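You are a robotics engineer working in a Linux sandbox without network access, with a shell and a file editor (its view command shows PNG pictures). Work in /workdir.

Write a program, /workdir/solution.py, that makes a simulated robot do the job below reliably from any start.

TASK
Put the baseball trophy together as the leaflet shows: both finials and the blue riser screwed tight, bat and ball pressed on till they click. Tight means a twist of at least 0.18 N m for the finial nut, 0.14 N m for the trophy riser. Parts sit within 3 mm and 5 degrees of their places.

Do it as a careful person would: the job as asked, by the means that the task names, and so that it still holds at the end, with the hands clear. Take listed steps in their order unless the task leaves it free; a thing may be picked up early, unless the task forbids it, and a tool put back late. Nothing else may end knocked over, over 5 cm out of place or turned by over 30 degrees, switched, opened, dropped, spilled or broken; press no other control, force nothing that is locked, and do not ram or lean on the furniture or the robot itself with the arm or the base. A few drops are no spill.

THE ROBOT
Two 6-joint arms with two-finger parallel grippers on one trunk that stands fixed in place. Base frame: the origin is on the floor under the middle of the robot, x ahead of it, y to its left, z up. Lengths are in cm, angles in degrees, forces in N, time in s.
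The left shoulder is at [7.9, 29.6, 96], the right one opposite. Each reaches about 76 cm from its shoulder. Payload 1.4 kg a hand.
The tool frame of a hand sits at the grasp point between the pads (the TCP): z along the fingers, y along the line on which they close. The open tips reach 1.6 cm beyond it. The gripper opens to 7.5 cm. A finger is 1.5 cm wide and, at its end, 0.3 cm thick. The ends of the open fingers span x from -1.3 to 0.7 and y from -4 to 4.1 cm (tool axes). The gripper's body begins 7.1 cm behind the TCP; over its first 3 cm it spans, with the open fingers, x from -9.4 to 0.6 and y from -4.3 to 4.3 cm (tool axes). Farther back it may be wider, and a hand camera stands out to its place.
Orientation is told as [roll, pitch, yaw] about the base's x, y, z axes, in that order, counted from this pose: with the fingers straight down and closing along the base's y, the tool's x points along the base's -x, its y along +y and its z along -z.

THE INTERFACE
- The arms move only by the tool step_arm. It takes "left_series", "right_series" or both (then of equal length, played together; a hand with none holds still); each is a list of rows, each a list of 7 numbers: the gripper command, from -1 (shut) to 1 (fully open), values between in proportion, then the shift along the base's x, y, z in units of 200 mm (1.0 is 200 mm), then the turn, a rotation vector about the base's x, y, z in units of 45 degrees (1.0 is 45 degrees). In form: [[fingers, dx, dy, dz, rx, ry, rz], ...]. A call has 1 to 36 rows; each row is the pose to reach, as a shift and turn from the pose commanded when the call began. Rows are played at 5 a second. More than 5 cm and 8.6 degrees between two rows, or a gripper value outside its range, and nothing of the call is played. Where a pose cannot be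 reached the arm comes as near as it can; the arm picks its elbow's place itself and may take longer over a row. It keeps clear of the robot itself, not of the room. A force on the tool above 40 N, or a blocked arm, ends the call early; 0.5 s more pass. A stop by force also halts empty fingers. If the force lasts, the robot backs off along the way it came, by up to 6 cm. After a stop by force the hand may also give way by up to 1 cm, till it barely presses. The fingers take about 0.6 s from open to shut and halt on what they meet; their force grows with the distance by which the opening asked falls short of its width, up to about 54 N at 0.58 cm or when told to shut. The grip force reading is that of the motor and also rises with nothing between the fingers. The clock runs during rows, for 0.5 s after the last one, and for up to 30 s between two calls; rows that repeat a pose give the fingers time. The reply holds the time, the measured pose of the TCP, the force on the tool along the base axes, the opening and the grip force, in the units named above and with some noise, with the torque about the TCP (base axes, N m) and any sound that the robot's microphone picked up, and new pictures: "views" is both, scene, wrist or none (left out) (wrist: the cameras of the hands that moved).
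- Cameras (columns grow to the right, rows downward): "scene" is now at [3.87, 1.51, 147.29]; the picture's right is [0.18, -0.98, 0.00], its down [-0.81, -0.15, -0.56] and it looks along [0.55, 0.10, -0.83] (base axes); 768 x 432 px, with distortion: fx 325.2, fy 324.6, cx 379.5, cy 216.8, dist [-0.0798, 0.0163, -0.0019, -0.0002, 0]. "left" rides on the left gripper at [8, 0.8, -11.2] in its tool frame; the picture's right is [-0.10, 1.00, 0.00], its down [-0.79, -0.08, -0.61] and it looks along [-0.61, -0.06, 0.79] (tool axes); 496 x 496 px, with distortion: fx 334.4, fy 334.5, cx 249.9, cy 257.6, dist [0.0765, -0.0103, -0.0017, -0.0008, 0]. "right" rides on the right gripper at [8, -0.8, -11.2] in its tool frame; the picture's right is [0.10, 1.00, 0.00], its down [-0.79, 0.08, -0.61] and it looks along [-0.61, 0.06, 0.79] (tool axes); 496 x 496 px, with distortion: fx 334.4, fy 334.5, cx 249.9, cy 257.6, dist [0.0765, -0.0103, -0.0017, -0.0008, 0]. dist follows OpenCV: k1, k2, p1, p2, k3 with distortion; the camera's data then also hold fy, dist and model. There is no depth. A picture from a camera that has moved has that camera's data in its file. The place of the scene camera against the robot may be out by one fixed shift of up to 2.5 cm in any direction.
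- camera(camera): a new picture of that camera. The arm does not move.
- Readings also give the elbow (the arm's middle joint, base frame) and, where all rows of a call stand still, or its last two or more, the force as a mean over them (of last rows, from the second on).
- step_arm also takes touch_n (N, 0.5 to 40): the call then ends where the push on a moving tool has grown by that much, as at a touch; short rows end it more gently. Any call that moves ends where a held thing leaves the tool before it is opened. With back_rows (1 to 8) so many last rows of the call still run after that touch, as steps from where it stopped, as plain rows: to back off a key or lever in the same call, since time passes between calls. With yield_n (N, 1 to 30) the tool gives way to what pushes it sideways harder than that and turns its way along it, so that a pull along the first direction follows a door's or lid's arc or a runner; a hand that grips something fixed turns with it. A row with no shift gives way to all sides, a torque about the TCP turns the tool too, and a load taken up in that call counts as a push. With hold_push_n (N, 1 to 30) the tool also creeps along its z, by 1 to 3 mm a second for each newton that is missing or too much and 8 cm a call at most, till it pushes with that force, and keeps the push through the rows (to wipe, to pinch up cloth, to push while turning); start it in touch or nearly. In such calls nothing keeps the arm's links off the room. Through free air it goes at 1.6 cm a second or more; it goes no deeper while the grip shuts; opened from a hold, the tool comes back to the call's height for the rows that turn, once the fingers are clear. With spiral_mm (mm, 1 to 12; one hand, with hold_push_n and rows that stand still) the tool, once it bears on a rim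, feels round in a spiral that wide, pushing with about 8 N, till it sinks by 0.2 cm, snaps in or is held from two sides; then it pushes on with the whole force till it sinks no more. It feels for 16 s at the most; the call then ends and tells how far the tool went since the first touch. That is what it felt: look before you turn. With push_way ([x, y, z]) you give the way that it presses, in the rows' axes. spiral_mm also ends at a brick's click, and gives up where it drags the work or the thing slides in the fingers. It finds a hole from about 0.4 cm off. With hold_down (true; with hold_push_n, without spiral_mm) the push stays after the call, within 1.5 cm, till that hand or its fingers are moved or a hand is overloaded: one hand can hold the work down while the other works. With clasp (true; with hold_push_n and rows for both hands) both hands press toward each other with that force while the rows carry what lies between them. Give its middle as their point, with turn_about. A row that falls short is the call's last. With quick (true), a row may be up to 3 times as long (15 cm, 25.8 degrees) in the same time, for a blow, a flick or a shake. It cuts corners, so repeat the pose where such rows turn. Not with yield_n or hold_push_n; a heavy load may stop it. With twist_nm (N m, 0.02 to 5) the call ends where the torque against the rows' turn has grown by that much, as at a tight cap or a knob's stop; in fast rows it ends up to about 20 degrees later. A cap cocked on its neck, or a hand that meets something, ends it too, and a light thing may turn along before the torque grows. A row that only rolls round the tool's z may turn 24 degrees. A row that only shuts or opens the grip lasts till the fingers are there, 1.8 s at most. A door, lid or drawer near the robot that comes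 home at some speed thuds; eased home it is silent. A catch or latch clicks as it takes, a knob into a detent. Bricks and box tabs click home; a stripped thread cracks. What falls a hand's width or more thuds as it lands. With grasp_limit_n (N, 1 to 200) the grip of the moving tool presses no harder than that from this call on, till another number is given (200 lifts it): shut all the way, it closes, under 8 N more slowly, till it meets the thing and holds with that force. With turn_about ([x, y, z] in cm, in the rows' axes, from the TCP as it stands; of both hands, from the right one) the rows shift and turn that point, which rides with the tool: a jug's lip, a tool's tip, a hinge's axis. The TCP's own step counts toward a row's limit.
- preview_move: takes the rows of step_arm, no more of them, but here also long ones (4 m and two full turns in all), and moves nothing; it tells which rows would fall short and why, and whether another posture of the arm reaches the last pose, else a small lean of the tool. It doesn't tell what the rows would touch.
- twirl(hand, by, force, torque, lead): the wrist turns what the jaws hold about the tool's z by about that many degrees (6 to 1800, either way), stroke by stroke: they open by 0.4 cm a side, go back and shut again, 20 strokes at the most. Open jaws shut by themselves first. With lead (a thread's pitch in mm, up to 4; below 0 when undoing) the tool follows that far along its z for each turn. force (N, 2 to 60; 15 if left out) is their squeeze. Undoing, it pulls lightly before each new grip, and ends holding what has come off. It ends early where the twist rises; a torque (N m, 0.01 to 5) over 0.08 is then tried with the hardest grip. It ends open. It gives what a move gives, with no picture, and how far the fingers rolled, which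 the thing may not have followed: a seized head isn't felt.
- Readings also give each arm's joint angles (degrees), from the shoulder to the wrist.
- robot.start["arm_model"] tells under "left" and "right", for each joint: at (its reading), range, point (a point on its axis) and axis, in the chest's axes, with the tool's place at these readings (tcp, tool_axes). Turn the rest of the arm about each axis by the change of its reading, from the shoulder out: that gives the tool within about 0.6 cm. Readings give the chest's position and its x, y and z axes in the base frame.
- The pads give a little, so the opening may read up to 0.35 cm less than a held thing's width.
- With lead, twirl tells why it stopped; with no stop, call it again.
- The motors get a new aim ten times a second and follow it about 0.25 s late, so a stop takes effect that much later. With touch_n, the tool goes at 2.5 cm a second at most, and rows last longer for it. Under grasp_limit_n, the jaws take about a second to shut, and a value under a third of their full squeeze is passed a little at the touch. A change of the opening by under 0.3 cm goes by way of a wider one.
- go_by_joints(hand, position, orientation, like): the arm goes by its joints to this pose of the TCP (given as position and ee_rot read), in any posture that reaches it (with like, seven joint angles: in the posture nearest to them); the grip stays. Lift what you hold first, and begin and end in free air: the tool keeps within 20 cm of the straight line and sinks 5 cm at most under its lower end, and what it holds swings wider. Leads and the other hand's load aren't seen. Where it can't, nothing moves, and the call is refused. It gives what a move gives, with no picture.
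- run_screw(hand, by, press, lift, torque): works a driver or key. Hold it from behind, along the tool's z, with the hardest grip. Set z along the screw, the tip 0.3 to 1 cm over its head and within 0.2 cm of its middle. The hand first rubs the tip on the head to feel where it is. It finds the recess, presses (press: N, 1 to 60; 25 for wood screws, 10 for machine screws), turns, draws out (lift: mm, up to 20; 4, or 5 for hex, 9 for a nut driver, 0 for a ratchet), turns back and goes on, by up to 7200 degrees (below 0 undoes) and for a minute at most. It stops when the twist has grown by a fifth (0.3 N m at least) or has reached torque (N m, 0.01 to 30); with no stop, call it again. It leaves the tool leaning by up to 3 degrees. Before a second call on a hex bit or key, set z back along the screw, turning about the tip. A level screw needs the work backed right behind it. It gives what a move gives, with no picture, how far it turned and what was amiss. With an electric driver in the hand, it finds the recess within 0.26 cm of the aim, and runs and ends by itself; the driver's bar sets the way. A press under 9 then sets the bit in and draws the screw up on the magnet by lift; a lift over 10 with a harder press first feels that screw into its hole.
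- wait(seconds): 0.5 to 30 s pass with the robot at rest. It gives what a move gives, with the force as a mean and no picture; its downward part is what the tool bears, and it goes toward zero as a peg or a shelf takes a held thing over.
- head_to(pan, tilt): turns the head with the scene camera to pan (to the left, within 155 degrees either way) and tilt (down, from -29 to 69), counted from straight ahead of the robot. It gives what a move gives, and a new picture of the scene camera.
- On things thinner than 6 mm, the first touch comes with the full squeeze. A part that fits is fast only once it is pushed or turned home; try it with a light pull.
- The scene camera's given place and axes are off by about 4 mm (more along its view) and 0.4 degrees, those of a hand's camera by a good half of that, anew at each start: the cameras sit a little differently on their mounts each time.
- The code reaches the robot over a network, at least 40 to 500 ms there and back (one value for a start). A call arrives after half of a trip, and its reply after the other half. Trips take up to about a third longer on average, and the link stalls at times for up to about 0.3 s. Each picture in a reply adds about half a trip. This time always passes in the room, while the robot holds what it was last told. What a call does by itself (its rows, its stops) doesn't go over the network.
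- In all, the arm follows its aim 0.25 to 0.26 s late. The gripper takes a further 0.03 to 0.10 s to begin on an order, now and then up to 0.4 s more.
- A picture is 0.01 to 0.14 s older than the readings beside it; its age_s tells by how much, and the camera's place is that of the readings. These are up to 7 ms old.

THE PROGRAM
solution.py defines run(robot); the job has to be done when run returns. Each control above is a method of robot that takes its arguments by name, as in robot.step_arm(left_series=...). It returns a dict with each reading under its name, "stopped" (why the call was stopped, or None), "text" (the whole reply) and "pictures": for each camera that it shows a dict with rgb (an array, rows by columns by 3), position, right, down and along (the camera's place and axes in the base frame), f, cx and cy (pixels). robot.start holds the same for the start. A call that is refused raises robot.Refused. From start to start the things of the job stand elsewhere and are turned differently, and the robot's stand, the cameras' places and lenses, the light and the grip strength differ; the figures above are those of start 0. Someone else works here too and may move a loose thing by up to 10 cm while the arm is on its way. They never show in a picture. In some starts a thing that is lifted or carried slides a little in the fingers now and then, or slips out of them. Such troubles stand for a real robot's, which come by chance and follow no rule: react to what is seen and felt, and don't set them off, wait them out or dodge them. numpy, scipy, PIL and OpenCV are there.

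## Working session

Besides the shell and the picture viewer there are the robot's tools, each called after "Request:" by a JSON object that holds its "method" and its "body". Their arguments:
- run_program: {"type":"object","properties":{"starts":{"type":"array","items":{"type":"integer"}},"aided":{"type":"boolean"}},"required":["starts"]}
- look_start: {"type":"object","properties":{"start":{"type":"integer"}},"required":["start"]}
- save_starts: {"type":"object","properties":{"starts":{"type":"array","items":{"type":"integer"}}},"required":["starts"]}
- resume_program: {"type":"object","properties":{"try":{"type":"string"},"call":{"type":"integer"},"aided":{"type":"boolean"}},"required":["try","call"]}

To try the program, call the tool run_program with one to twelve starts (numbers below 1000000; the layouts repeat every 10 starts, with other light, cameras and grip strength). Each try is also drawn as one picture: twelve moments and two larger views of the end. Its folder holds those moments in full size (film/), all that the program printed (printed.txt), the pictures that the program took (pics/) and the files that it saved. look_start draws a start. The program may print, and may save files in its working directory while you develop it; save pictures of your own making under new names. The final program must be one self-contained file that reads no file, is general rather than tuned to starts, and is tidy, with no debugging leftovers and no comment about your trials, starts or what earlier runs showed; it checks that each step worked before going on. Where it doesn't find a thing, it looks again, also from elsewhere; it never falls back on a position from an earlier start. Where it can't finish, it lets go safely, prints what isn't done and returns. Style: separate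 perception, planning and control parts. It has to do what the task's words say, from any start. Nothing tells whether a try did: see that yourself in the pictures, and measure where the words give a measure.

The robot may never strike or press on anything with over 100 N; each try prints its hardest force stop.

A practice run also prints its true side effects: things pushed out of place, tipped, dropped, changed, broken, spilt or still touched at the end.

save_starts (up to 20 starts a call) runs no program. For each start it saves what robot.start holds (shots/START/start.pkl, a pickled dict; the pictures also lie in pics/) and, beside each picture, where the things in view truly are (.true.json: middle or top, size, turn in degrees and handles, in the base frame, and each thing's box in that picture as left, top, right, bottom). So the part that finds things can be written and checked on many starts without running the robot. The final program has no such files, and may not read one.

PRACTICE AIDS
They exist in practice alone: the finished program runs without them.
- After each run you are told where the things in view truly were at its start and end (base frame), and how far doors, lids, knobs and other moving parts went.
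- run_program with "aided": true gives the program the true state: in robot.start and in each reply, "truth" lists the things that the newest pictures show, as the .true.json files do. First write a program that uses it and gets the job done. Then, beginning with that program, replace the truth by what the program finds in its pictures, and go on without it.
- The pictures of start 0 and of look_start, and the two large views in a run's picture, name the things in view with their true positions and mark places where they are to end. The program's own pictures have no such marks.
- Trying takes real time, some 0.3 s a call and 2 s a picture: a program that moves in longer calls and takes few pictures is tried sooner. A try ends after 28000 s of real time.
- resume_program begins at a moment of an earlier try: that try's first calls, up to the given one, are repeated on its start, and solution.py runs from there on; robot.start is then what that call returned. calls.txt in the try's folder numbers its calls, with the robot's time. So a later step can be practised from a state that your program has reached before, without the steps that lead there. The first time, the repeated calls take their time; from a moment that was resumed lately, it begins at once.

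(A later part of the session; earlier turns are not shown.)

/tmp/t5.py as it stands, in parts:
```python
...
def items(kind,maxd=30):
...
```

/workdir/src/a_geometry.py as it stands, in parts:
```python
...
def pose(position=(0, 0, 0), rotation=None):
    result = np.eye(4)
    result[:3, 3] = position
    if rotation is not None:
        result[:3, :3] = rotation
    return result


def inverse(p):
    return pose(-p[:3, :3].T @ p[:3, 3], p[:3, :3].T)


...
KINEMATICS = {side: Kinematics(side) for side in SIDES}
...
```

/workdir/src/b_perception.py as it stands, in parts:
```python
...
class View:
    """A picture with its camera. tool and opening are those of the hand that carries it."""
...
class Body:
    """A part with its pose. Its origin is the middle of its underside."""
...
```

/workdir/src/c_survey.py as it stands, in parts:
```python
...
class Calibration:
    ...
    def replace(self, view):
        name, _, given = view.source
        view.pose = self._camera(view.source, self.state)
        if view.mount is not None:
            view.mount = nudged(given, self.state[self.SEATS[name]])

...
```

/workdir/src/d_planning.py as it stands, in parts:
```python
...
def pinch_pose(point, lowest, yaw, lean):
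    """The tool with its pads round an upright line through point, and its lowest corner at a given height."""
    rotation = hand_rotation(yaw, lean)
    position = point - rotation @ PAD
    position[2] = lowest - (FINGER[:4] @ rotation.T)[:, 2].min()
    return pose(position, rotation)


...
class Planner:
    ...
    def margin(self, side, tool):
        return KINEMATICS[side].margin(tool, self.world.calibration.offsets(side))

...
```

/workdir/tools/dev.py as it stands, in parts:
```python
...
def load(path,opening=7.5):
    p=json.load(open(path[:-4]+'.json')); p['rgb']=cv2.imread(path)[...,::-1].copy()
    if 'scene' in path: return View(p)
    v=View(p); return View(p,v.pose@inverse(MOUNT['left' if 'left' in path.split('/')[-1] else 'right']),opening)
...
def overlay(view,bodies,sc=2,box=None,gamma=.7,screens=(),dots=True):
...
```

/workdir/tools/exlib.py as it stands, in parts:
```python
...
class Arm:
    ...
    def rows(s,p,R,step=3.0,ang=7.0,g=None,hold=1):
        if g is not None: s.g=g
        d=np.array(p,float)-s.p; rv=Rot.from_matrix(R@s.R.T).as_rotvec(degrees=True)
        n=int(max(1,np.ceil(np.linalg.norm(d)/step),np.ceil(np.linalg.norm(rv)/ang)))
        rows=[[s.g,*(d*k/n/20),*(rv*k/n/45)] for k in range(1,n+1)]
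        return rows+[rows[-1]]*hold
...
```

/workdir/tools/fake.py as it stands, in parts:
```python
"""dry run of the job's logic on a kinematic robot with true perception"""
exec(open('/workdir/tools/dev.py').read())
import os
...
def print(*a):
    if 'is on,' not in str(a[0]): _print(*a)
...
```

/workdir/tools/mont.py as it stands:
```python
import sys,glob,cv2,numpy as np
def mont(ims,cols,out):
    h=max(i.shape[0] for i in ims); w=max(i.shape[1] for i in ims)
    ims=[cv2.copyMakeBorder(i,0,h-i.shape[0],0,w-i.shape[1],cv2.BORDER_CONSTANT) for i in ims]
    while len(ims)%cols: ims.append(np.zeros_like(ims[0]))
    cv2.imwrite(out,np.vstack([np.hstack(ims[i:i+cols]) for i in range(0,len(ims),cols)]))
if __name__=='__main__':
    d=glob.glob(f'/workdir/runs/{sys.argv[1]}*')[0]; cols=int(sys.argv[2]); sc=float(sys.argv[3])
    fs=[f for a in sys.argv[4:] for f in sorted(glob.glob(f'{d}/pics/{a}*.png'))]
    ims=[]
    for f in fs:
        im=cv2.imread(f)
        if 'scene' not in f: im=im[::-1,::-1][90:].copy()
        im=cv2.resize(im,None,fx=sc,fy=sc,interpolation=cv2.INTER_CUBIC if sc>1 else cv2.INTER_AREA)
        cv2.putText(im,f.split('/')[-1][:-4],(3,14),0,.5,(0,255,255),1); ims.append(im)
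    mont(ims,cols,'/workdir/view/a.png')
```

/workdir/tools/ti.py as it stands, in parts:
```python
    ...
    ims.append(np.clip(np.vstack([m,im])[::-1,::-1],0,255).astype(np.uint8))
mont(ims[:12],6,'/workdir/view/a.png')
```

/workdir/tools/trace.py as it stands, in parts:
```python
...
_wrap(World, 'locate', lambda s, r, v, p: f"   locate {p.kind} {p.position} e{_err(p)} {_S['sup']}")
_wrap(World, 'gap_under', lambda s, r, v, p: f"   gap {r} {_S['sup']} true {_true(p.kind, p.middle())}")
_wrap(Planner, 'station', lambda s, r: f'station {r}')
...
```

```bash
cd /workdir; cat > tools/ov.py <<'EOF'
"""ov.py RUN cols scale start:pic ... -> overlays of the logged fits"""
exec(open('/workdir/tools/dev.py').read())
_C={}
def logof(run,start):
    d=glob.glob(f'/workdir/runs/{run}_start{start}')[0]
    if d not in _C: _C[d]=pickle.load(open(d+'/log.pkl','rb'))
    return d,_C[d]
def view_of(d,e):
    f=glob.glob(f"{d}/pics/{e['pic']:03d}_{e['side']}.png")[0]
    p=json.load(open(f[:-4]+'.json')); p['rgb']=cv2.imread(f)[...,::-1].copy()
    v=View(p)
    if e['mount'] is not None:
        v=View(p,v.pose@inverse(e['mount']),e['opening'])
    v.pose=e['pose'].copy(); v.source=(e['side'],None,None)
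    return v
if __name__=='__main__' and 'ov.py' in sys.argv[0]:
    run,cols,sc=sys.argv[1],int(sys.argv[2]),float(sys.argv[3]); ims=[]
    for a in sys.argv[4:]:
        raw=a.endswith('r'); s,n=a.rstrip('r').split(':'); d,L=logof(run,s)
        E=[e for e in L['log'] if e['pic']==int(n)]; e=E[-1]
        if e['what']=='gap_under': e=E[-2]
        v=view_of(d,e)
        B=[Body(k,p) for k,p in e['trophy']+e['part']+(e['loose'] if e['what']=='take_in' else [])]
        im=overlay(v,[] if raw else B,sc)
        if e['mount'] is not None: im=im[int(60*sc):]
        cv2.putText(im,a,(3,14),0,.5,(0,255,255),1); ims.append(im)
    mont(ims,cols,'/workdir/view/a.png')
EOF
python3 tools/ov.py 023 3 1.25 34:230 34:249 34:287 32:311 32:313 32:393
```

```text
Traceback (most recent call last):
  File "/workdir/tools/ov.py", line 22, in <module>
    v=view_of(d,e)
  File "/workdir/tools/ov.py", line 9, in view_of
    f=glob.glob(f"{d}/pics/{e['pic']:03d}_{e['side']}.png")[0]
      ~~~~~~~~~~~~~~~~~~~~~~~~~~~~~~~~~~~~~~~~~~~~~~~~~~~~~^^^
IndexError: list index out of range
```

View /workdir/view/a.png

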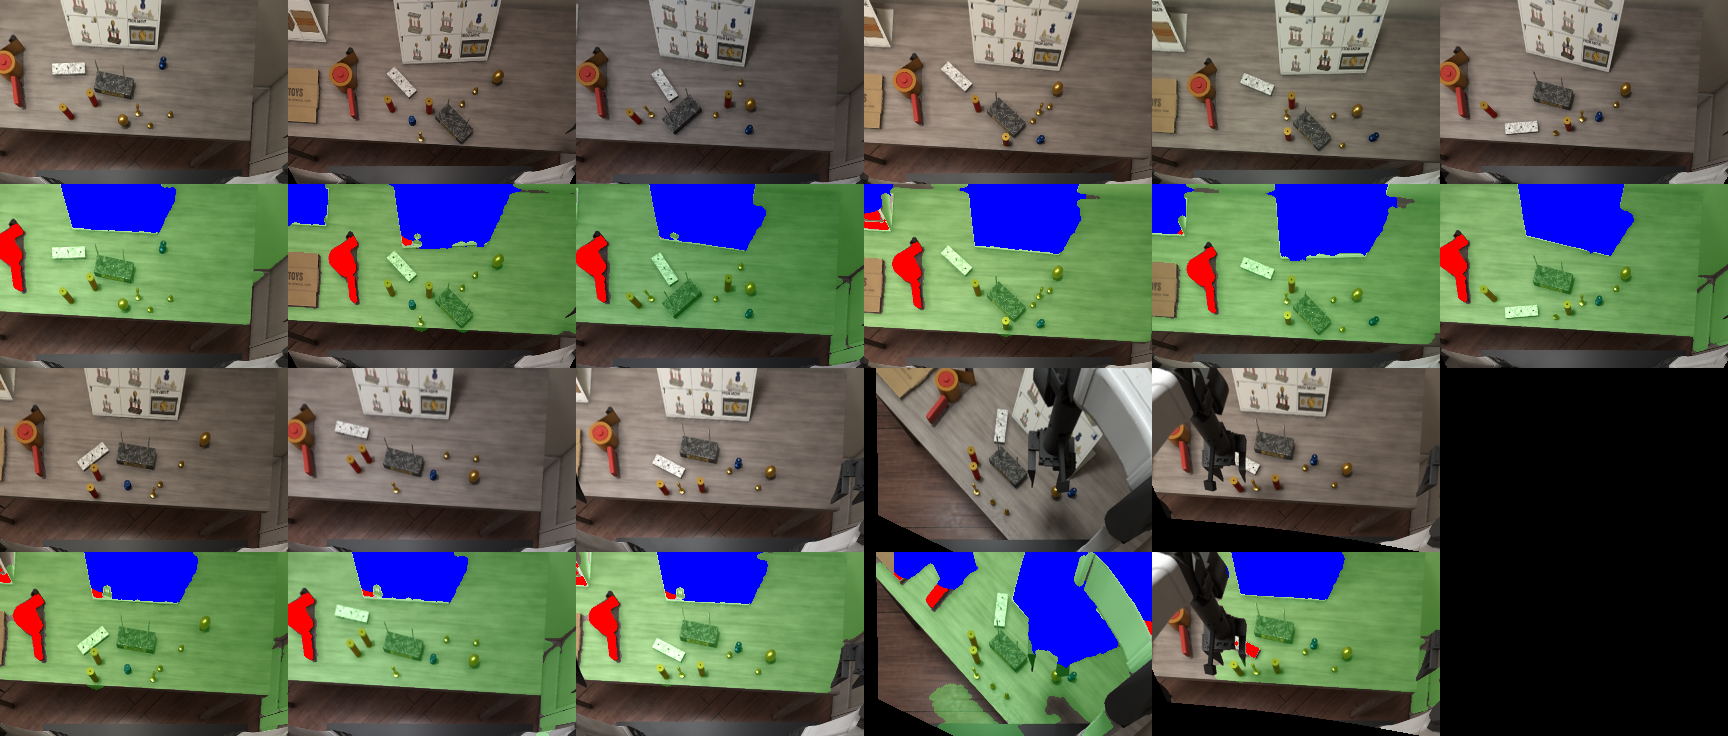

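```bash
cd /workdir; ls runs/023_start34/pics/*.png | xargs -n1 basename | tr '\n' ' '; echo; ls runs/023_start32/pics/*.png | wc -l; python3 - <<'EOF'
import pickle
L=pickle.load(open('/workdir/runs/023_start34/log.pkl','rb'))
print(sorted({e['pic'] for e in L['log']}))
EOF
du -sh runs; df -h /workdir | tail -1; ls runs/023_start34/film; head -5 runs/023_start34/calls.txt | cut -c1-200
```

```text
000_left.png 000_right.png 000_scene.png 005_scene.png 008_right.png 011_right.png 014_right.png 017_scene.png 020_left.png 022_left.png 025_left.png 028_left.png 031_left.png 043_scene.png 046_right.png 048_right.png 059_scene.png 062_right.png 064_right.png 074_scene.png 076_right.png 079_right.png 090_scene.png 092_right.png 095_right.png 104_scene.png 106_right.png 110_right.png 114_right.png 117_right.png 119_right.png 121_right.png 129_right.png 131_scene.png 133_right.png 135_right.png 142_right.png 145_right.png 147_right.png 149_right.png 152_right.png 154_right.png 157_right.png 159_scene.png 162_right.png 164_right.png 169_right.png 171_right.png 177_scene.png 179_right.png 181_right.png 185_right.png 188_right.png 190_right.png 192_right.png 194_right.png 197_right.png 200_right.png 202_scene.png 206_left.png 208_left.png 217_scene.png 220_right.png 223_right.png 227_right.png 230_right.png 236_scene.png 238_right.png 240_right.png 244_right.png 246_right.png 248_right.png 251_right.png 253_right.png 256_right.png 259_scene.png 261_right.png 263_right.png 267_right.png 269_right.png 270_right.png 272_right.png 278_scene.png 280_right.png 283_right.png 287_right.png 289_right.png 290_right.png 292_right.png 298_scene.png 300_right.png 302_right.png 306_right.png 308_right.png 309_right.png 311_right.png 318_scene.png 320_right.png 323_right.png 327_right.png 329_right.png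 
123
[3, 5, 7, 9, 11, 13, 15, 17, 19, 21, 30, 32, 34, 42, 44, 46, 54, 56, 58, 67, 69, 71, 79, 81, 84, 88, 90, 92, 94, 101, 103, 105, 107, 113, 115, 117, 119, 121, 123, 126, 128, 131, 133, 137, 139, 144, 146, 148, 152, 154, 156, 158, 160, 162, 165, 167, 171, 173, 181, 184, 187, 191, 193, 199, 201, 203, 207, 209, 211, 213, 215, 218, 220, 222, 224, 228, 230, 231, 233, 238, 240, 243, 247, 249, 250, 252, 257, 259, 261, 265, 267, 268, 270, 276, 278, 281, 285, 287]
623M	runs
/dev/vda        252G  2.1G   80G   3% /
00_0s.png
01_31s.png
02_78s.png
03_120s.png
04_160s.png
05_212s.png
06_333s.png
07_434s.png
08_516s.png
09_577s.png
10_664s.png
11_731s.png
1 5.2 s step_arm
2 10.3 s step_arm
3 11.5 s head_to
4 18.8 s step_arm
5 19.6 s step_arm
```

```bash
cd /workdir; python3 - <<'EOF'
s=open('tools/ov.py').read()
s=s.replace("""    f=glob.glob(f"{d}/pics/{e['pic']:03d}_{e['side']}.png")[0]
""","""    order=[c[0] for c in _C[d]['calls'] if c[1]=='head_to' or c[2].get('views','none')!='none']
    f=sorted(f for f in glob.glob(d+'/pics/*.png') if '/000_' not in f)[order.index(e['pic'])]
    assert e['side'] in f
""")
open('tools/ov.py','w').write(s)
EOF
python3 tools/ov.py 023 3 1.25 34:230 34:249 34:287 32:311 32:313 32:393
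```

```text
(no output)
```

View /workdir/view/a.png

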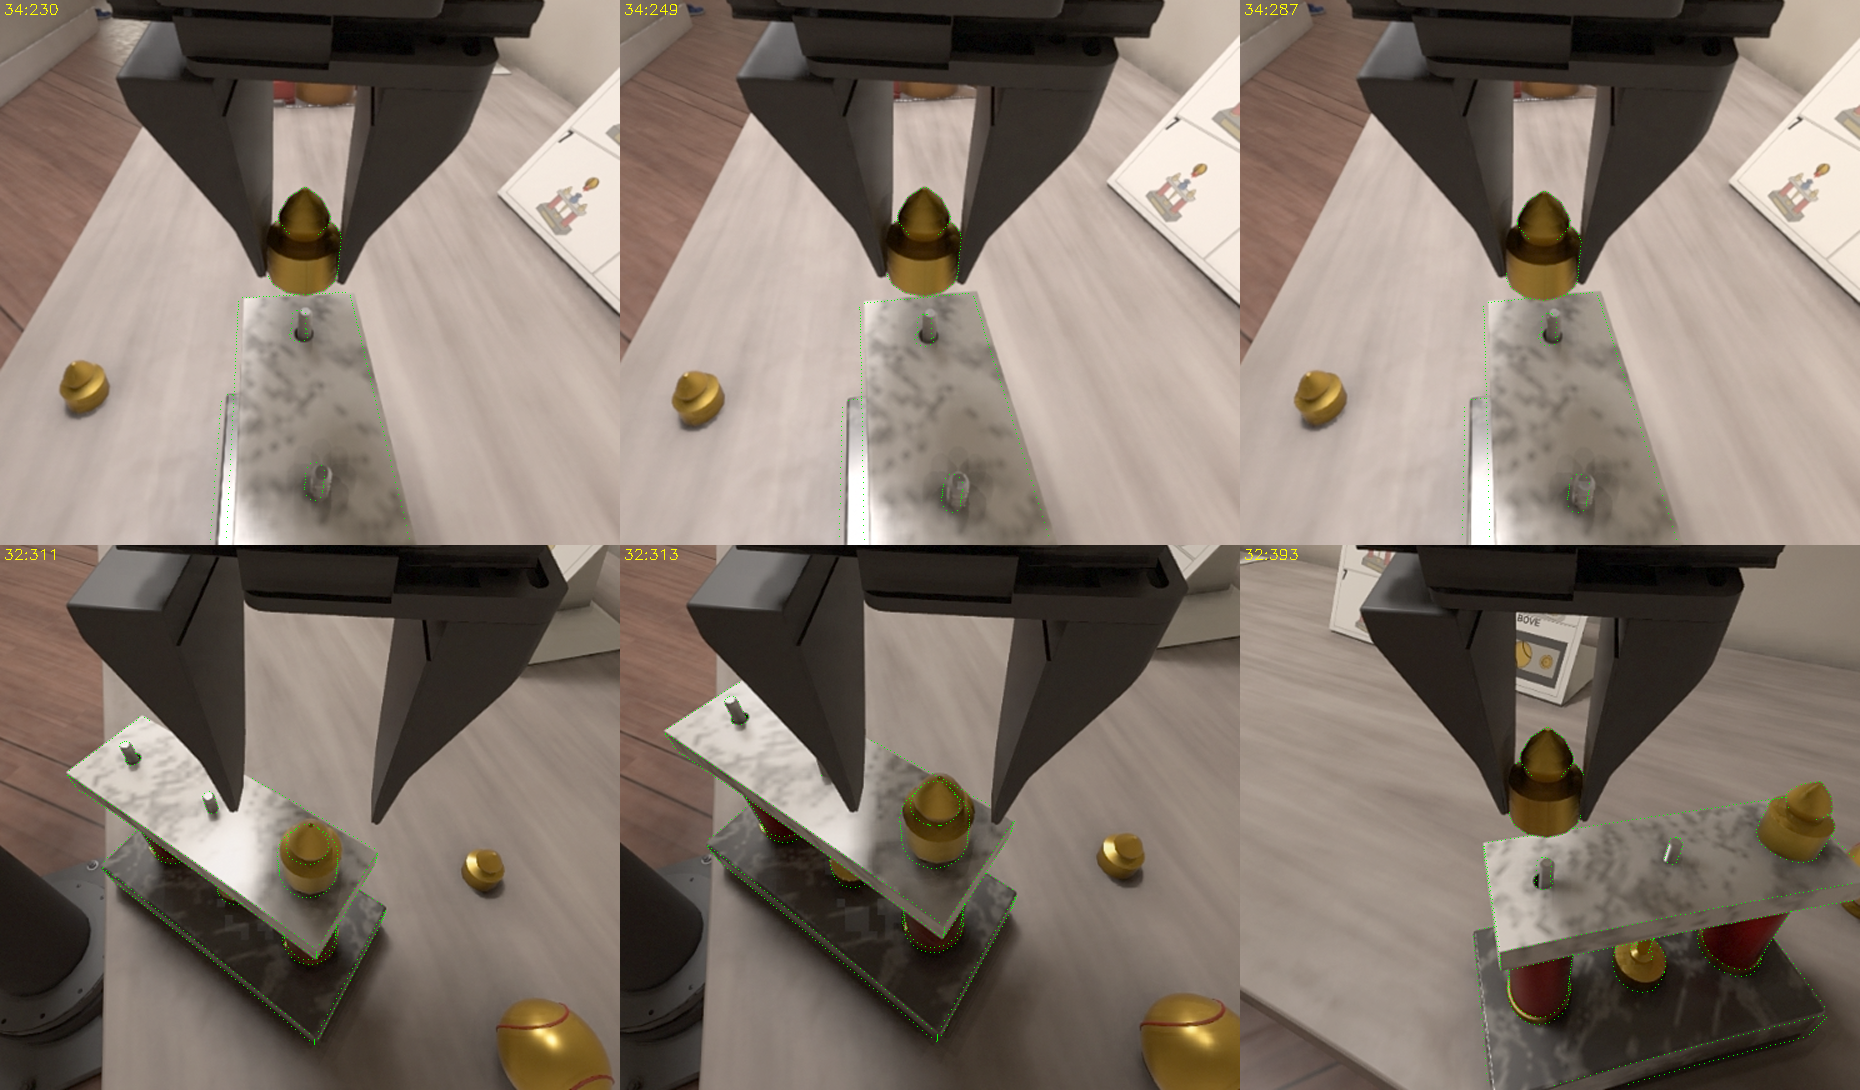

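```bash
cd /workdir; for s in 35 36; do echo ==== $s; awk '/MOUNT finial/{f=1} f' runs/023_start$s/trace.txt | grep -v "  grip \[\|settled" | sed 's/base e.*//; s/ true {.*centre/ /' | cut -c1-170 | head -75; done
```

```text
==== 35
 177  511.4 MOUNT finial
 180  518.4    sight [0.78] 
 180  518.4   miss [-0.21  0.43  3.79] 0.6 true [-0.12  0.48  3.57] tilt 2
 182  522.2    sight [0.84] 
 182  522.2   miss [ 0.16 -0.65  2.63] 0.5 true [ 0.25 -0.59  2.47] tilt 2
 184  526.3    sight [0.81] 
 184  526.3   miss [0.15 0.07 2.62] 0.2 true [0.25 0.13 2.47] tilt 2
 186  530.1    sight [0.81] 
 186  530.1   miss [-0.1   0.11  1.95] 0.2 true [0.02 0.15 1.77] tilt 3
 187  548.5    feel the right tool went since the first touch: [-0.03, 0.06, -0.05]
 188  549.5    sight [0.73] 
 188  549.5   miss [-0.03  0.11  1.58] 4.2 true [0.08 0.24 1.37] tilt 2
 188  549.5   slipped on False
 190  552.2    sight [0.68] 
 190  552.2   miss [-0.89  0.59  2.17] 1.8 true [-0.73  0.64  1.97] tilt 2
 192  556.2    sight [0.79] 
 192  556.2   miss [-0.25  0.41  1.61] 2.5 true [-0.04  0.43  1.37] tilt 5
 194  560.2    sight [0.81] 
 194  560.2   miss [-0.03  0.14  1.59] 0.2 true [0.16 0.18 1.37] tilt 3
 196  564.2    sight [0.82] 
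 196  564.2   miss [ 0.2  -0.09  1.75] 0.3 true [ 0.36 -0.06  1.57] tilt 2
 198  568.2    sight [0.83] 
 198  568.2   miss [-0.14 -0.06  1.83] 0.3 true [0.05 0.02 1.57] tilt 3
 199  586.7    feel the right tool went since the first touch: [-0.03, 0.06, -0.03]
 200  587.8    sight [0.7] 
 200  587.8   miss [-0.09 -0.11  0.82] 2.2 true [ 0.05 -0.09  0.67] tilt 0
 200  587.8   slipped on True
 202  591.7 SCREW finial
 204  597.1    sight [0.55, 0.54, 0.39, 0.33, 0.16] 
 204  597.1   seat [42.6  -9.91 86.6 ] true [42.3, -9.1, 88.9] tilt 0
 206  601.9    sight [0.53, 0.53, 0.53, 0.34, 0.39] 
 206  601.9   seat [42.65 -9.87 86.31] true [42.3, -9.1, 88.9] tilt 0
 209  610.2    nut 13 width 2.53 at [42.94 -9.99 87.37] M [-0.1, 0.13, -0.09]
 216  629.2 TROUBLE the fingers missed the finial
 216  629.2 SCREW finial
 218  634.1    sight [0.54, 0.54, 0.55, 0.35, 0.36] 
 218  634.1   seat [ 42.84 -10.12  86.34] true [42.3, -9.2, 88.9] tilt 0
 220  639.2    sight [0.56, 0.56, 0.56, 0.36, 0.38] 
 220  639.2   seat [42.73 -9.67 86.25] true [42.3, -9.2, 88.9] tilt 0
 223  647.5    nut 13 width 2.5 at [42.74 -9.76 87.37] M [-0.1, 0.03, -0.05]
 227  660.5    nut 13 width 2.49 at [42.36 -9.35 87.08] M [-0.11, 0.01, -0.09]
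 231  675.1    nut 13 width 2.51 at [43.08 -9.94 87.12] M [-0.01, 0.11, -0.08]
 235  688.8    nut 13 width 2.53 at [42.39 -9.37 87.18] M [0.02, -0.07, -0.07]
 238  695.9    sight [0.74] 
 238  695.9   seat [42.63 -9.91 86.45] true [42.3, -9.2, 88.7] tilt 0
 240  702.9    nut 13 width 2.54 at [42.52 -9.49 87.61] M [-0.02, 0.01, 0.0]
 244  715.5    nut 13 width 2.55 at [ 43.09 -10.08  87.95] M [-0.01, 0.01, -0.04]
 248  728.4    nut 13 width 2.5 at [42.79 -9.75 87.65] M [-0.01, 0.01, -0.03]
 252  740.5    nut 13 width 2.54 at [42.77 -9.75 87.92] M [-0.07, 0.01, -0.03]
 255  748.3    sight [0.81] 
 255  748.3   seat [42.7  -9.85 86.36] true [42.3, -9.2, 88.5] tilt 0
 257  754.8    nut 13 width 2.54 at [42.83 -9.69 87.47] M [-0.13, 0.12, -0.09]
 261  768.2    nut 13 width 2.55 at [42.76 -9.67 87.7 ] M [-0.1, 0.14, -0.1]
 265  780.4    nut 13 width 2.51 at [42.76 -9.68 87.71] M [0.04, -0.02, -0.04]
 266  784.7    ! stopped in row 10 (right hand): the torque grew by the amount asked; the commanded pose is now the measured one  F [-1.1, 0.9, 0.8] M [0.02, 0.01, -0.18]
 267  785.9   tighten
 272  794.0    nut 45 width 2.48 at [ 42.77 -10.09  87.21] M [-0.09, -0.05, 0.11]
 277  800.0   tighten True [0.07 0.05 0.03 0.08 0.11 0.26 0.33 0.34 0.44 0.42]
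 280  804.2    sight [0.67] 
 280  804.2    gap 0.08123568667660663 [0.66, 0.65] ': [42.3, -9.2, 88.3], 'size': [2.6, 2.6, 3.5], 'yaw': 63.0, 'tilt': 0, 'foot_top_z': [86.6, 90.1]}
 282  811.8   stock table 73.71 base [ 37.9  -13.06] 33 e[-0.4   0.66] [0.83] bal[ 47. -29.]e[-0.57  0.54] fin[ 72. -29.]e[-27.55  10.48] ris[ 35. -38.]e[-0.62  0.72]
 282  811.8 TAKE right finial [ 72.35 -28.78] lean 45 ease 2.2 spread 4.35
 284  820.5    locate FAILED [0.4, 0.38, 0.3, 0.23]
 284  820.5 TROUBLE the finial is not where it was seen
 286  829.3   stock table 73.71 base [ 37.9  -13.06] 33 e[-0.4   0.66] [0.83] bal[ 47. -29.]e[-0.58  0.54] fin[ 75. -29.]e[-30.06  10.7 ] ris[ 35. -38.]e[-0.63  0.73]
 286  829.3 TROUBLE the finial can't be taken hold of
 286  829.3 END done 5 real 1319 cpu 36
==== 36
 141  344.2 MOUNT finial
 144  350.0    sight [0.78] 
 144  350.0   miss [-0.    0.09  3.88] 1.2 true [0.02 0.01 3.87] tilt 2
 146  353.3    sight [0.77] 
 146  353.3   miss [-0.28 -0.21  2.64] 0.5 true [-0.25 -0.32  2.57] tilt 3
 148  356.6    sight [0.78] 
 148  356.6   miss [-0.11 -0.15  2.08] 0.1 true [-0.06 -0.2   2.07] tilt 3
 150  359.8    sight [0.78] 
 150  359.8   miss [0.06 0.05 1.93] 0.2 true [0.02 0.01 1.87] tilt 3
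 151  378.3    feel the left tool went since the first touch: [0.02, -0.03, -0.12]
 152  379.0    sight [0.67] 
 152  379.0   miss [ 0.01 -0.    0.67] 3.2 true [0.02 0.01 0.57] tilt 0
 152  379.0   slipped on True
 154  382.1 SCREW finial
 156  386.6    sight [0.55, 0.54, 0.48, 0.46, 0.47] 
 156  386.6   seat [46.62 30.14 86.05] true [45.6, 29.5, 88.9] tilt 0
 158  391.0    sight [0.55, 0.55, 0.55, 0.17, 0.15] 
 158  391.0   seat [46.49 29.7  85.96] true [45.6, 29.5, 88.9] tilt 0
 161  398.3    nut 13 width 2.48 at [46.33 29.61 87.01] M [-0.05, -0.01, -0.1]
 162  399.6    ! stopped in row 4 (left hand): the torque grew by the amount asked; the commanded pose is now the measured one  F [4.6, 1.7, 3.1] M [-0.19, -0.34, -0.19]
 163  400.6   tighten
 168  407.6    nut 45 width 2.49 at [46.24 29.42 86.97] M [-0.07, -0.09, 0.1]
 194  432.6   tighten False [0.06 0.08 0.07 0.1  0.1  0.09 0.09 0.1  0.1  0.19 0.19 0.18 0.18 0.17 0.17 0.24 0.27 0.31 0.2  0.15 0.26 0.36 0.29 0.23 0.18 0.13 0.13 0.19 0
 197  438.9    nut 13 width 2.51 at [46.57 29.   87.03] M [-0.02, 0.05, 0.0]
 201  451.9    nut 13 width 2.52 at [46.43 29.51 87.03] M [-0.03, 0.0, -0.02]
 205  465.4    nut 13 width 2.53 at [46.39 29.83 87.  ] M [-0.04, 0.01, -0.06]
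 208  473.7    sight [0.59, 0.59, 0.29, 0.31, 0.19] 
 208  473.7   seat [46.68 29.69 86.2 ] true [45.6, 29.5, 88.8] tilt 0
 210  480.6    nut 13 width 2.52 at [46.39 29.8  87.06] M [0.01, -0.04, 0.03]
 214  493.0    nut 13 width 2.6 at [46.38 29.69 87.14] M [0.06, -0.03, 0.0]
 218  505.7    nut 13 width 2.56 at [46.46 29.46 87.28] M [0.03, -0.01, -0.01]
 220  512.0    !  left hand out of reach, approached as far as the arm can: row 1 (row 1: the arm can't take that pose from this posture; short by 0.0 cm and 3.0 degrees)
 222  517.9    nut 13 width 2.57 at [46.47 29.53 87.33] M [-0.02, 0.08, -0.04]
 225  526.2    sight [0.6, 0.6, 0.23, 0.15, 0.17] 
 225  526.2   seat [46.62 29.67 86.18] true [45.6, 29.5, 88.5] tilt 0
 227  533.2    nut 13 width 2.58 at [46.35 29.7  87.19] M [0.01, -0.13, -0.03]
 229  540.0    !  left hand out of reach, approached as far as the arm can: row 1 (row 1: the arm can't take that pose from this posture; short by 0.0 cm and 3.0 degrees)
 231  545.7    nut 13 width 2.54 at [46.66 28.92 87.47] M [-0.05, 0.08, -0.06]
 235  558.8    nut 13 width 2.57 at [46.34 29.93 87.14] M [0.02, -0.05, -0.05]
 236  560.5    ! stopped in row 4 (left hand): the torque grew by the amount asked; the commanded pose is now the measured one  F [4.0, 1.0, 3.0] M [-0.13, -0.43, -0.12]
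 237  561.5   tighten
 242  568.4    nut 45 width 2.48 at [46.31 29.48 87.21] M [-0.07, -0.13, 0.05]
 259  584.7   tighten False [0.07 0.07 0.04 0.04 0.05 0.1  0.13 0.07 0.11 0.07 0.09 0.07 0.09 0.07 0.08 0.09 0.09 0.06 0.1  0.08 0.05 0.08]
 262  590.8    nut 13 width 2.51 at [46.53 29.3  87.12] M [0.02, -0.15, 0.0]
 265  597.9    sight [0.66, 0.66, 0.31, 0.25, 0.14] 
 265  597.9   seat [46.41 29.6  86.13] true [45.6, 29.5, 88.3] tilt 0
 267  605.1    nut 13 width 2.56 at [46.41 29.68 87.06] M [0.0, -0.04, -0.01]
 268  606.3    ! stopped in row 3 (left hand): the torque grew by the amount asked; the commanded pose is now the measured one  F [3.6, 0.3, 1.8] M [-0.05, -0.34, -0.21]
 269  607.4   tighten
 274  614.5    nut 45 width 2.5 at [46.1  29.53 87.14] M [-0.01, -0.06, 0.09]
 277  617.6   tighten True [0.1  0.02 0.07 0.03 0.09 0.3  0.34 0.34]
 280  621.1    sight [0.62, 0.62, 0.63, 0.34, 0.39] 
 280  621.1    gap 0.17755942715542972 [0.58, 0.6] ': [45.6, 29.6, 88.3], 'size': [2.6, 2.6, 3.5], 'yaw': 77.0, 'tilt': 0, 'foot_top_z': [86.6, 90.1]}
 282  628.0   stock table 73.59 base [45.83 23.8 ] 84 e[-0.73  0.  ] [0.83] bal[ 56. -20.]e[-0.82 -0.19] ris[43. -7.]e[-0.84 -0.22] fin[ 50. -16.]e[-0.76 -0.02]
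 282  628.0 TAKE left finial [ 49.76 -15.98] lean 39 ease 4.4 spread 5.4
 285  639.1    locate finial [ 50.43 -16.55  73.83] e[-1.43  0.55] [0.66]
 288  643.5    locate finial [ 49.77 -16.54  74.11] e[-0.77  0.54] [0.7]
 290  648.6   taken width 2.46 grip [ 0.61 -0.    1.88] axis [-0.63 -0.   -0.78]
 291  650.1 PUT DOWN
 298  664.0   put [40.    2.   73.59]
 300  672.1   stock table 73.59 base [45.83 23.8 ] 84 e[-0.73  0.  ] [0.84] bal[ 56. -20.]e[-0.83 -0.17] ris[43. -7.]e[-0.84 -0.22] fin[41.  2.]e[-0.75 -0.16]
 300  672.1 TAKE left finial [41.25  1.56] lean 16 ease 5.3 spread 5.4
 302  681.1    locate finial [41.27  1.26 73.9 ] e[-0.77  0.14] [0.63]
 304  684.1    locate finial [41.14  1.16 73.92] e[-0.64  0.24] [0.68]
 306  688.5   taken width 2.49 grip [ 0.11 -0.    2.12] axis [-0.28  0.   -0.96]
 307  689.9 MOUNT finial
 310  695.3    sight [0.74] 
 310  695.3   miss [ 0.13 -0.23  3.66] 0.3 true [-0.   -0.21  3.47] tilt 2
 312  698.6    sight [0.76] 
 312  698.6   miss [-0.09  0.22  2.67] 0.7 true [-0.25  0.27  2.47] tilt 1
 314  701.8    sight [0.76] 
 314  701.8   miss [-0.01 -0.05  2.03] 0.3 true [-0.22 -0.02  1.87] tilt 2
 315  719.8    feel the left tool went since the first touch: [-0.02, 0.06, -0.02]
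 316  720.5    sight [0.78] 
 316  720.5   miss [-0.01 -0.1   1.55] 4.5 true [-0.12 -0.02  1.37] tilt 3
```

```bash
cd /workdir; for s in 36 37 39; do echo ==== $s; awk '/MOUNT finial/{f=1} f' runs/023_start$s/trace.txt | grep -v "  grip \[\|settled\|sight" | sed 's/base e.*//; s/ true {.*centre/ /' | cut -c1-190 | tail -$([ $s = 36 ] && echo 16 || echo 42); done
```

```text
==== 36
 320  726.5   miss [ 0.78 -0.28  1.65] 1.6 true [ 0.61 -0.35  1.47] tilt 4
 322  730.0   miss [-0.07 -0.06  2.52] 0.5 true [-0.22 -0.02  2.37] tilt 2
 324  733.3   miss [0.08 0.11 1.89] 0.5 true [-0.13  0.08  1.67] tilt 3
 325  751.7    feel the left tool went since the first touch: [-0.02, 0.02, -0.12]
 326  752.5   miss [0.15 0.02 0.82] 1.8 true [-0.02 -0.01  0.57] tilt 0
 326  752.5   slipped on True
 328  755.5 SCREW finial
 330  760.5   seat [44.96 17.87 86.44] true [44.6, 18.0, 88.9] tilt 0
 332  764.9   seat [44.99 17.87 86.19] true [44.6, 18.0, 88.9] tilt 0
 335  772.3    nut 13 width 2.55 at [45.14 17.81 87.17] M [0.02, 0.01, -0.02]
 342  791.8 TROUBLE the fingers missed the finial
 342  791.8 SCREW finial
 344  795.9   seat [45.17 18.17 86.51] true [44.6, 18.0, 88.9] tilt 0
 346  800.4   seat [45.24 18.25 86.21] true [44.6, 18.0, 88.9] tilt 0
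 349  808.2    nut 13 width 2.57 at [45.28 18.11 87.3 ] M [0.05, 0.05, -0.06]
 352  817.5 END done 5 real 1503 cpu 42
==== 37
 256  732.2 MOUNT finial
 259  740.3   miss [-0.23  0.14  3.64] 2.1 true [-0.3   0.18  3.67] tilt 0
 261  745.5   miss [ 0.06 -0.19  3.1 ] 1.0 true [-0.07 -0.2   3.17] tilt 2
 263  750.6   miss [-0.01  0.15  1.95] 0.3 true [-0.09  0.1   1.97] tilt 3
 265  755.8   miss [-0.13 -0.01  1.87] 0.4 true [-0.18 -0.11  1.87] tilt 3
 266  775.3    feel the left tool went since the first touch: [-0.04, 0.07, 0.0]
 267  776.6   miss [0.06 0.06 0.89] 3.3 true [0.11 0.01 0.87] tilt 1
 267  776.6   slipped on True
 269  781.7 SCREW finial
 271  787.3   seat [45.57 25.28 86.28] true [46.0, 24.4, 88.9] tilt 0
 273  792.3   seat [45.41 25.11 86.09] true [46.0, 24.4, 88.9] tilt 0
 276  800.6    nut 13 width 2.53 at [45.33 24.89 87.33] M [0.02, 0.03, -0.02]
 280  815.5    nut 13 width 2.53 at [45.53 24.43 87.3 ] M [-0.03, 0.1, -0.08]
 284  829.6    nut 13 width 2.56 at [45.5  24.53 87.29] M [-0.01, 0.05, 0.0]
 288  844.1    nut 13 width 2.56 at [45.47 24.79 87.26] M [-0.01, 0.13, -0.02]
 290  853.2    !  left hand out of reach, approached as far as the arm can: row 1 (row 1: the arm can't take that pose from this posture; short by 0.0 cm and 3.0 degrees) F [-0.8, -0.2, 1.7]
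 291  854.4   seat [45.56 25.13 86.48] true [46.0, 24.4, 88.7] tilt 0
 293  861.4    nut 13 width 2.56 at [45.62 24.44 87.33] M [0.01, -0.06, -0.02]
 297  875.8    nut 13 width 2.56 at [45.49 24.97 87.26] M [-0.01, -0.14, -0.02]
 301  889.4    nut 13 width 2.56 at [45.58 24.66 87.31] M [-0.02, -0.02, -0.04]
 305  904.3    nut 13 width 2.5 at [45.48 25.23 87.3 ] M [0.02, -0.07, -0.03]
 308  913.7   seat [45.67 25.24 86.57] true [46.0, 24.4, 88.5] tilt 0
 310  920.5    nut 13 width 2.56 at [45.52 24.93 87.31] M [-0.02, -0.05, 0.0]
 314  936.1    nut 13 width 2.53 at [45.43 25.39 87.3 ] M [-0.04, -0.12, -0.04]
 318  954.2 END done 4 real 1514 cpu 46
==== 39
 286  712.6   stock table 73.69 base [45.1  22.37] 90 e[-0.   -0.37] [0.84] bal[ 51. -26.]e[-0.3  -0.28] ris[ 56. -10.]e[-0.54 -0.23] fin[ 44. -20.]e[-0.43 -0.2 ]
 286  712.6 TAKE left finial [ 44.13 -20.4 ] lean 39 ease 4.5 spread 5.4
 289  724.0    locate finial [ 50.1  -25.13  73.96] e[-10.3   -2.07] [0.0, 0.91]
 289  724.0 TROUBLE the left hand cannot reach there
 292  734.9   stock table 73.69 base [45.1  22.37] 90 e[-0.   -0.37] [0.84] bal[ 51. -26.]e[-0.32 -0.29] fin[ 40. -27.]e[-0.46 -0.27] ris[ 56. -10.]e[-0.56 -0.22]
 292  734.9 CALIBRATE right
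 297  750.6    !  right hand out of reach, approached as far as the arm can: row 13 (row 13: the arm can't take that pose from this posture; short by 0.8 cm and 3.0 degrees) F [-1.6, -2.8, 0
 300  755.2 TAKE right finial [ 40.26 -26.93] lean 16 ease 5.3 spread 5.4
 302  763.0    locate finial [ 39.93 -26.94  73.54] e[-0.13 -0.26] [0.77]
 304  766.6    locate finial [ 40.   -26.82  73.45] e[-0.2  -0.38] [0.77]
 306  771.6   taken width 2.52 grip [ 0.07 -0.    1.86] axis [-0.27 -0.   -0.96]
 307  773.1 PUT DOWN
 313  785.4   put [44.    4.   73.69]
 315  794.1   stock table 73.66 base [45.15 22.44] 91 e[-0.05 -0.44] [0.85] bal[ 51. -25.]e[-0.35 -0.35] fin[45.  4.]e[-0.18 -0.46] ris[ 56. -10.]e[-0.61 -0.29]
 315  794.1 TAKE left finial [44.78  3.86] lean 16 ease 5.3 spread 5.4
 317  802.6    locate finial [44.76  4.02 73.78] e[-0.16 -0.62] [0.63]
 319  805.9    locate finial [44.69  3.8  73.64] e[-0.09 -0.4 ] [0.66]
 321  810.6   taken width 2.48 grip [0.18 0.   1.94] axis [-0.28  0.   -0.96]
 322  812.1 MOUNT finial
 325  817.6   miss [ 0.03 -0.06  3.91] 0.5 true [-0.1   0.    3.77] tilt 2
 327  821.2   miss [ 0.05 -0.05  3.05] 0.5 true [-0.1  -0.    2.87] tilt 1
 329  824.7   miss [0.14 0.12 1.81] 0.8 true [0.   0.1  1.57] tilt 2
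 331  828.4   miss [-0.09 -0.03  1.88] 0.1 true [-0.2  -0.    1.67] tilt 1
 332  846.5    feel the left tool went since the first touch: [0.02, -0.06, -0.03]
 333  847.4   miss [-0.19 -0.14  1.54] 4.5 true [-0.3  -0.    1.37] tilt 4
 333  847.4   slipped on False
 335  850.0   miss [0.31 1.39 1.57] 2.0 true [0.2  1.5  1.37] tilt 3
 337  853.7   miss [-0.25  1.12  2.37] 1.7 true [-0.4   1.1   2.17] tilt 4
 339  857.5   miss [-0.15 -0.11  2.59] 0.3 true [-0.3  -0.1   2.37] tilt 2
 341  861.0   miss [-0.05  0.02  1.93] 0.1 true [-0.2  -0.    1.77] tilt 2
 342  879.2    feel the left tool went since the first touch: [0.0, -0.05, -0.03]
 343  880.1   miss [-0.12 -0.07  1.54] 4.0 true [-0.3  -0.    1.37] tilt 3
 343  880.1   slipped on False
 345  882.6   miss [0.67 2.06 1.51] 2.7 true [0.5  2.1  1.37] tilt 4
 347  886.6   miss [-0.24  0.53  2.38] 1.8 true [-0.3   0.6   2.17] tilt 3
 349  890.1   miss [-0.07 -0.01  1.95] 0.2 true [-0.2   0.    1.77] tilt 2
 350  908.1    feel the left tool went since the first touch: [0.02, -0.01, -0.05]
 351  909.0   miss [-0.11 -0.01  1.51] 4.0 true [-0.2   0.1   1.37] tilt 4
 351  909.0   slipped on False
 352  910.7 TROUBLE the finial did not go on
 352  910.7 PUT DOWN
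 353  911.5 END done 5 real 1501 cpu 36
```

```bash
cd /workdir; cat > tools/calls.py <<'EOF'
exec(open('/workdir/tools/dev.py').read())
d=glob.glob(f'/workdir/runs/{sys.argv[1]}_start{sys.argv[2]}')[0]; L=pickle.load(open(d+'/log.pkl','rb'))
for n,c,k,r in L['calls']:
    if int(sys.argv[3])<=n<=int(sys.argv[4]):
        s='left' if 'left_series' in k else 'right'; rows=np.array(k.get(s+'_series',[[0]*7]))
        o={a:b for a,b in k.items() if 'series' not in a and b!='none'}
        print(n,f"{r['clock']:.1f}",s[0],len(rows),f'g{(rows[-1,0]+1)*3.75:.1f}',rows[-1,1:4]*20,o,'|',r[s+'_position'],r[s+'_ee_rot'],'w',r[s+'_grip_width'],'F',r[s+'_force'],'M',r[s+'_moment'],'q',np.delete(r[s+'_joint angles'],2).round(1),(r['stopped'] or '')[:50])
EOF
python3 tools/calls.py 023 35 206 216 | cut -c1-260; python3 - <<'EOF'
exec(open('/workdir/tools/dev.py').read())
K=KINEMATICS['left']
for z in (12.6+.5,12.6+2,12.6+5.1):
    print(z,[(r,round(min(K.margin(pinch_pose(np.array([6+r,30,74.]),74+z,y,0))+0*y if abs(y)<100 else 99 for y in (0,45,90)),1)) for r in range(20,46,2)])
EOF
```

```text
206 601.9 r 1 g4.7 [0. 0. 0.] {'views': 'wrist'} | [42.03, -9.46, 90.28] [1.4, -1.9, 98.7] w 4.69 F [1.2, -0.3, 1.9] M [-0.02, 0.05, 0.03] q [ 34.2  38.1  71.   71.3  87.7 -64.5] 
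207 606.0 r 8 g4.7 [-0.15 -0.01 -1.71] {} | [41.88, -9.49, 88.56] [1.6, -1.6, 98.3] w 4.69 F [0.8, -0.6, 2.0] M [0.01, 0.1, 0.01] q [ 34.4  38.8  73.9  68.1  87.9 -63.9] 
208 607.8 r 5 g4.7 [ 0.83 -0.14  1.88] {'quick': True} | [42.05, -9.73, 88.39] [0.6, -2.1, 138.3] w 4.69 F [4.8, 3.8, 0.4] M [0.01, 0.09, -0.07] q [  34.5   32.2   84.8   64.2   88.1 -103.8] 
209 610.2 r 1 g0.0 [0. 0. 0.] {'grasp_limit_n': 13} | [42.35, -9.55, 88.4] [-0.3, -2.0, 139.1] w 2.53 F [5.2, 4.1, 0.3] M [-0.1, 0.13, -0.09] q [  34.4   31.9   85.2   63.    88.  -104.7] 
210 615.9 r 16 g0.0 [-0.72  1.29 -0.46] {'twist_nm': 0.15, 'quick': True} | [42.12, -8.85, 88.55] [-1.9, 1.0, -80.9] w 2.53 F [5.0, 1.1, 1.7] M [-0.07, -0.24, 0.08] q [ 23.9  33.4  83.1  65.1  88.5 104.8] 
211 617.1 r 1 g4.7 [0. 0. 0.] {} | [42.04, -8.72, 88.53] [-2.3, 1.4, -82.2] w 4.63 F [3.8, 2.5, 1.0] M [-0.03, -0.02, 0.07] q [ 24.   33.4  83.3  65.2  88.  106.1] 
212 620.7 r 14 g4.7 [ 0.14 -1.   -0.13] {'quick': True} | [39.85, -7.5, 88.27] [-1.8, -7.9, 137.7] w 4.65 F [-0.5, 6.8, 2.2] M [-0.05, -0.01, -0.22] q [  36.3   29.9   87.9   61.9   81.9 -101.2] 
213 624.4 r 1 g0.0 [0. 0. 0.] {'grasp_limit_n': 13} | [40.23, -7.36, 88.14] [-2.9, -7.3, 139.7] w 0.0 F [0.3, 5.6, 0.5] M [0.08, 0.11, -0.01] q [  36.3   29.7   88.7   60.4   82.2 -103.2] 
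214 625.8 r 3 g0.0 [0. 0. 0.] {'grasp_limit_n': 13} | [40.25, -7.35, 88.14] [-3.0, -7.3, 139.7] w 0.0 F [0.2, 5.8, -0.2] M [0.01, 0.09, -0.07] q [  36.3   29.7   88.7   60.4   82.2 -103.2] 
215 627.4 r 2 g4.2 [0. 0. 0.] {} | [40.89, -6.8, 88.28] [-5.1, -7.0, 140.3] w 4.17 F [-0.6, 5.4, 0.3] M [0.04, 0.05, -0.09] q [  36.3   29.6   88.7   58.5   82.  -103.5] 
216 629.2 r 5 g4.2 [1.04 0.69 5.3 ] {} | [42.35, -8.34, 92.52] [-5.0, -2.8, 140.6] w 4.22 F [-1.6, 0.4, -3.1] M [0.07, -0.02, -0.06] q [  34.9   27.6   82.4   65.9   86.  -105.4] 
13.1 [(20, 32.8), (22, 33.6), (24, 33.7), (26, 33.0), (28, 32.0), (30, 30.7), (32, 29.1), (34, 27.2), (36, 24.9), (38, 22.2), (40, 19.0), (42, 15.0), (44, 9.7)]
14.6 [(20, 29.0), (22, 29.8), (24, 30.2), (26, 29.6), (28, 28.7), (30, 27.5), (32, 26.0), (34, 24.1), (36, 21.8), (38, 19.1), (40, 15.8), (42, 11.7), (44, 6.0)]
17.7 [(20, 21.3), (22, 22.3), (24, 22.9), (26, 22.6), (28, 21.8), (30, 20.7), (32, 19.3), (34, 17.4), (36, 15.2), (38, 12.4), (40, 8.8), (42, 4.1), (44, -3.8)]
```

```bash
cd /workdir; python3 tools/calls.py 023 39 330 337 | cut -c1-270; python3 tools/calls.py 023 32 304 310 | cut -c1-270; python3 - <<'EOF'
import pickle
L=pickle.load(open('/workdir/runs/023_start39/log.pkl','rb'))
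for n,c,k,r in L['calls']:
    if 'spiral_mm' in k: print(n,[l for l in r['text'].splitlines() if ':' not in l[:22] or 'went' in l][:4], r['stopped'])
EOF
```

```text
330 827.5 l 9 g0.0 [ 0.1  -0.12  0.06] {} | [44.64, 16.1, 90.1] [-0.9, -14.5, -16.9] w 2.48 F [1.0, 1.5, 2.1] M [-0.04, 0.11, -0.05] q [19.4 28.3 86.4 50.8 89.8  2.5] 
331 828.4 l 1 g0.0 [0. 0. 0.] {'views': 'wrist'} | [44.63, 16.1, 90.09] [-0.9, -14.5, -16.9] w 2.48 F [0.0, 0.1, 1.9] M [-0.02, 0.11, -0.07] q [19.4 28.3 86.4 50.8 89.8  2.5] 
332 846.5 l 3 g0.0 [0. 0. 0.] {'hold_push_n': 6, 'spiral_mm': 6, 'push_way': [0, 0, -1]} | [44.59, 15.96, 89.63] [0.6, -18.0, -17.1] w 2.48 F [5.4, -0.6, 8.7] M [0.11, -0.03, -0.03] q [20.3 25.4 92.1 44.6 91.6  3. ] 
333 847.4 l 1 g0.0 [0. 0. 0.] {'views': 'wrist'} | [44.58, 15.96, 89.63] [0.6, -18.0, -17.1] w 2.48 F [5.2, 0.1, 8.3] M [0.11, 0.01, -0.05] q [20.3 25.4 92.1 44.6 91.6  3. ] 
334 849.1 l 3 g0.0 [ 0.13 -0.05  3.01] {} | [43.28, 16.36, 89.78] [0.6, -14.9, -17.0] w 2.48 F [0.8, 0.4, -1.9] M [0.06, -0.14, 0.0] q [20.3 25.1 91.8 48.2 91.4  3.2] 
335 850.0 l 1 g0.0 [0. 0. 0.] {'views': 'wrist'} | [43.11, 16.42, 89.81] [0.6, -14.5, -17.0] w 2.48 F [1.0, -0.3, -2.9] M [0.06, -0.03, -0.02] q [20.3 25.1 91.8 48.6 91.4  3.2] 
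336 852.9 l 9 g0.0 [ 0.81 -0.17 -1.35] {} | [43.53, 15.95, 90.59] [-2.4, -12.1, -17.0] w 2.48 F [-0.6, 1.0, 1.9] M [0.01, 0.0, -0.06] q [19.5 28.1 85.4 54.2 88.1  2.4] 
337 853.7 l 1 g0.0 [0. 0. 0.] {'views': 'wrist'} | [43.52, 15.94, 90.58] [-2.4, -12.1, -17.0] w 2.48 F [0.0, 0.8, 1.4] M [-0.01, 0.06, 0.01] q [19.5 28.1 85.5 54.2 88.1  2.5] 
304 835.2 r 8 g0.0 [ 0.01  0.11 -1.07] {} | [43.76, -34.19, 90.05] [-1.5, -26.7, -7.8] w 2.48 F [-0.2, -1.5, 3.5] M [0.05, 0.05, 0.05] q [ -5.5  11.7 111.3  30.3  92.5   2.1] 
305 836.3 r 1 g0.0 [0. 0. 0.] {'views': 'wrist'} | [43.76, -34.18, 90.04] [-1.5, -26.7, -7.8] w 2.48 F [1.0, -1.9, 2.2] M [0.04, 0.08, 0.07] q [ -5.5  11.7 111.4  30.3  92.5   2.1] 
306 855.2 r 3 g0.0 [0. 0. 0.] {'hold_push_n': 6, 'spiral_mm': 6, 'push_way': [0, 0, -1]} | [43.73, -34.06, 88.63] [-1.5, -30.7, -11.0] w 2.47 F [1.4, -3.9, 3.9] M [0.43, 0.04, 0.11] q [ -4.7  10.1 118.1  21.4  94.7   5.4] 
307 856.3 r 1 g0.0 [0. 0. 0.] {'views': 'wrist'} | [43.74, -34.06, 88.63] [-1.5, -30.7, -11.2] w 2.47 F [0.4, -4.8, 5.4] M [0.52, -0.06, 0.09] q [ -4.7  10.1 118.2  21.4  94.9   5.6] 
308 858.2 r 2 g4.1 [0. 0. 0.] {} | [43.15, -33.49, 88.04] [-1.8, -29.4, -10.4] w 4.08 F [-0.2, -1.4, 4.0] M [0.14, 0.02, 0.04] q [ -3.8  10.2 119.   21.7  95.    5.8] 
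309 860.1 r 5 g4.1 [-0.4   0.56  4.46] {} | [41.33, -32.93, 90.15] [-2.6, -24.9, -9.3] w 4.09 F [-0.2, -0.7, -2.2] M [-0.04, -0.09, -0.01] q [ -3.    7.9 115.1  32.4  95.3   5.8] 
310 864.1 r 16 g4.7 [ 2.66 -0.98  1.82] {} | [44.07, -34.02, 93.4] [1.5, 1.2, 64.2] w 4.7 F [-6.6, -0.4, -2.2] M [-0.08, -0.07, -0.08] q [  0.1  30.9  75.9  75.   90.4 -64.1] 
107 ["left joints allow a turn about the tool's z of: [120.0, -110.0]"] None
131 ["left joints allow a turn about the tool's z of: [130.0, -110.0]"] None
158 ["left joints allow a turn about the tool's z of: [120.0, -120.0]", 'the left tool went since the first touch: [-0.07, -0.04, 0.01]'] None
179 ["left joints allow a turn about the tool's z of: [120.0, -120.0]", 'the left tool went since the first touch: [0.01, -0.03, -0.08]'] None
332 ["left joints allow a turn about the tool's z of: [120.0, -120.0]", 'the left tool went since the first touch: [0.02, -0.06, -0.03]'] None
342 ["left joints allow a turn about the tool's z of: [120.0, -120.0]", 'the left tool went since the first touch: [0.0, -0.05, -0.03]'] None
350 ["left joints allow a turn about the tool's z of: [120.0, -120.0]", 'the left tool went since the first touch: [0.02, -0.01, -0.05]'] None
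```

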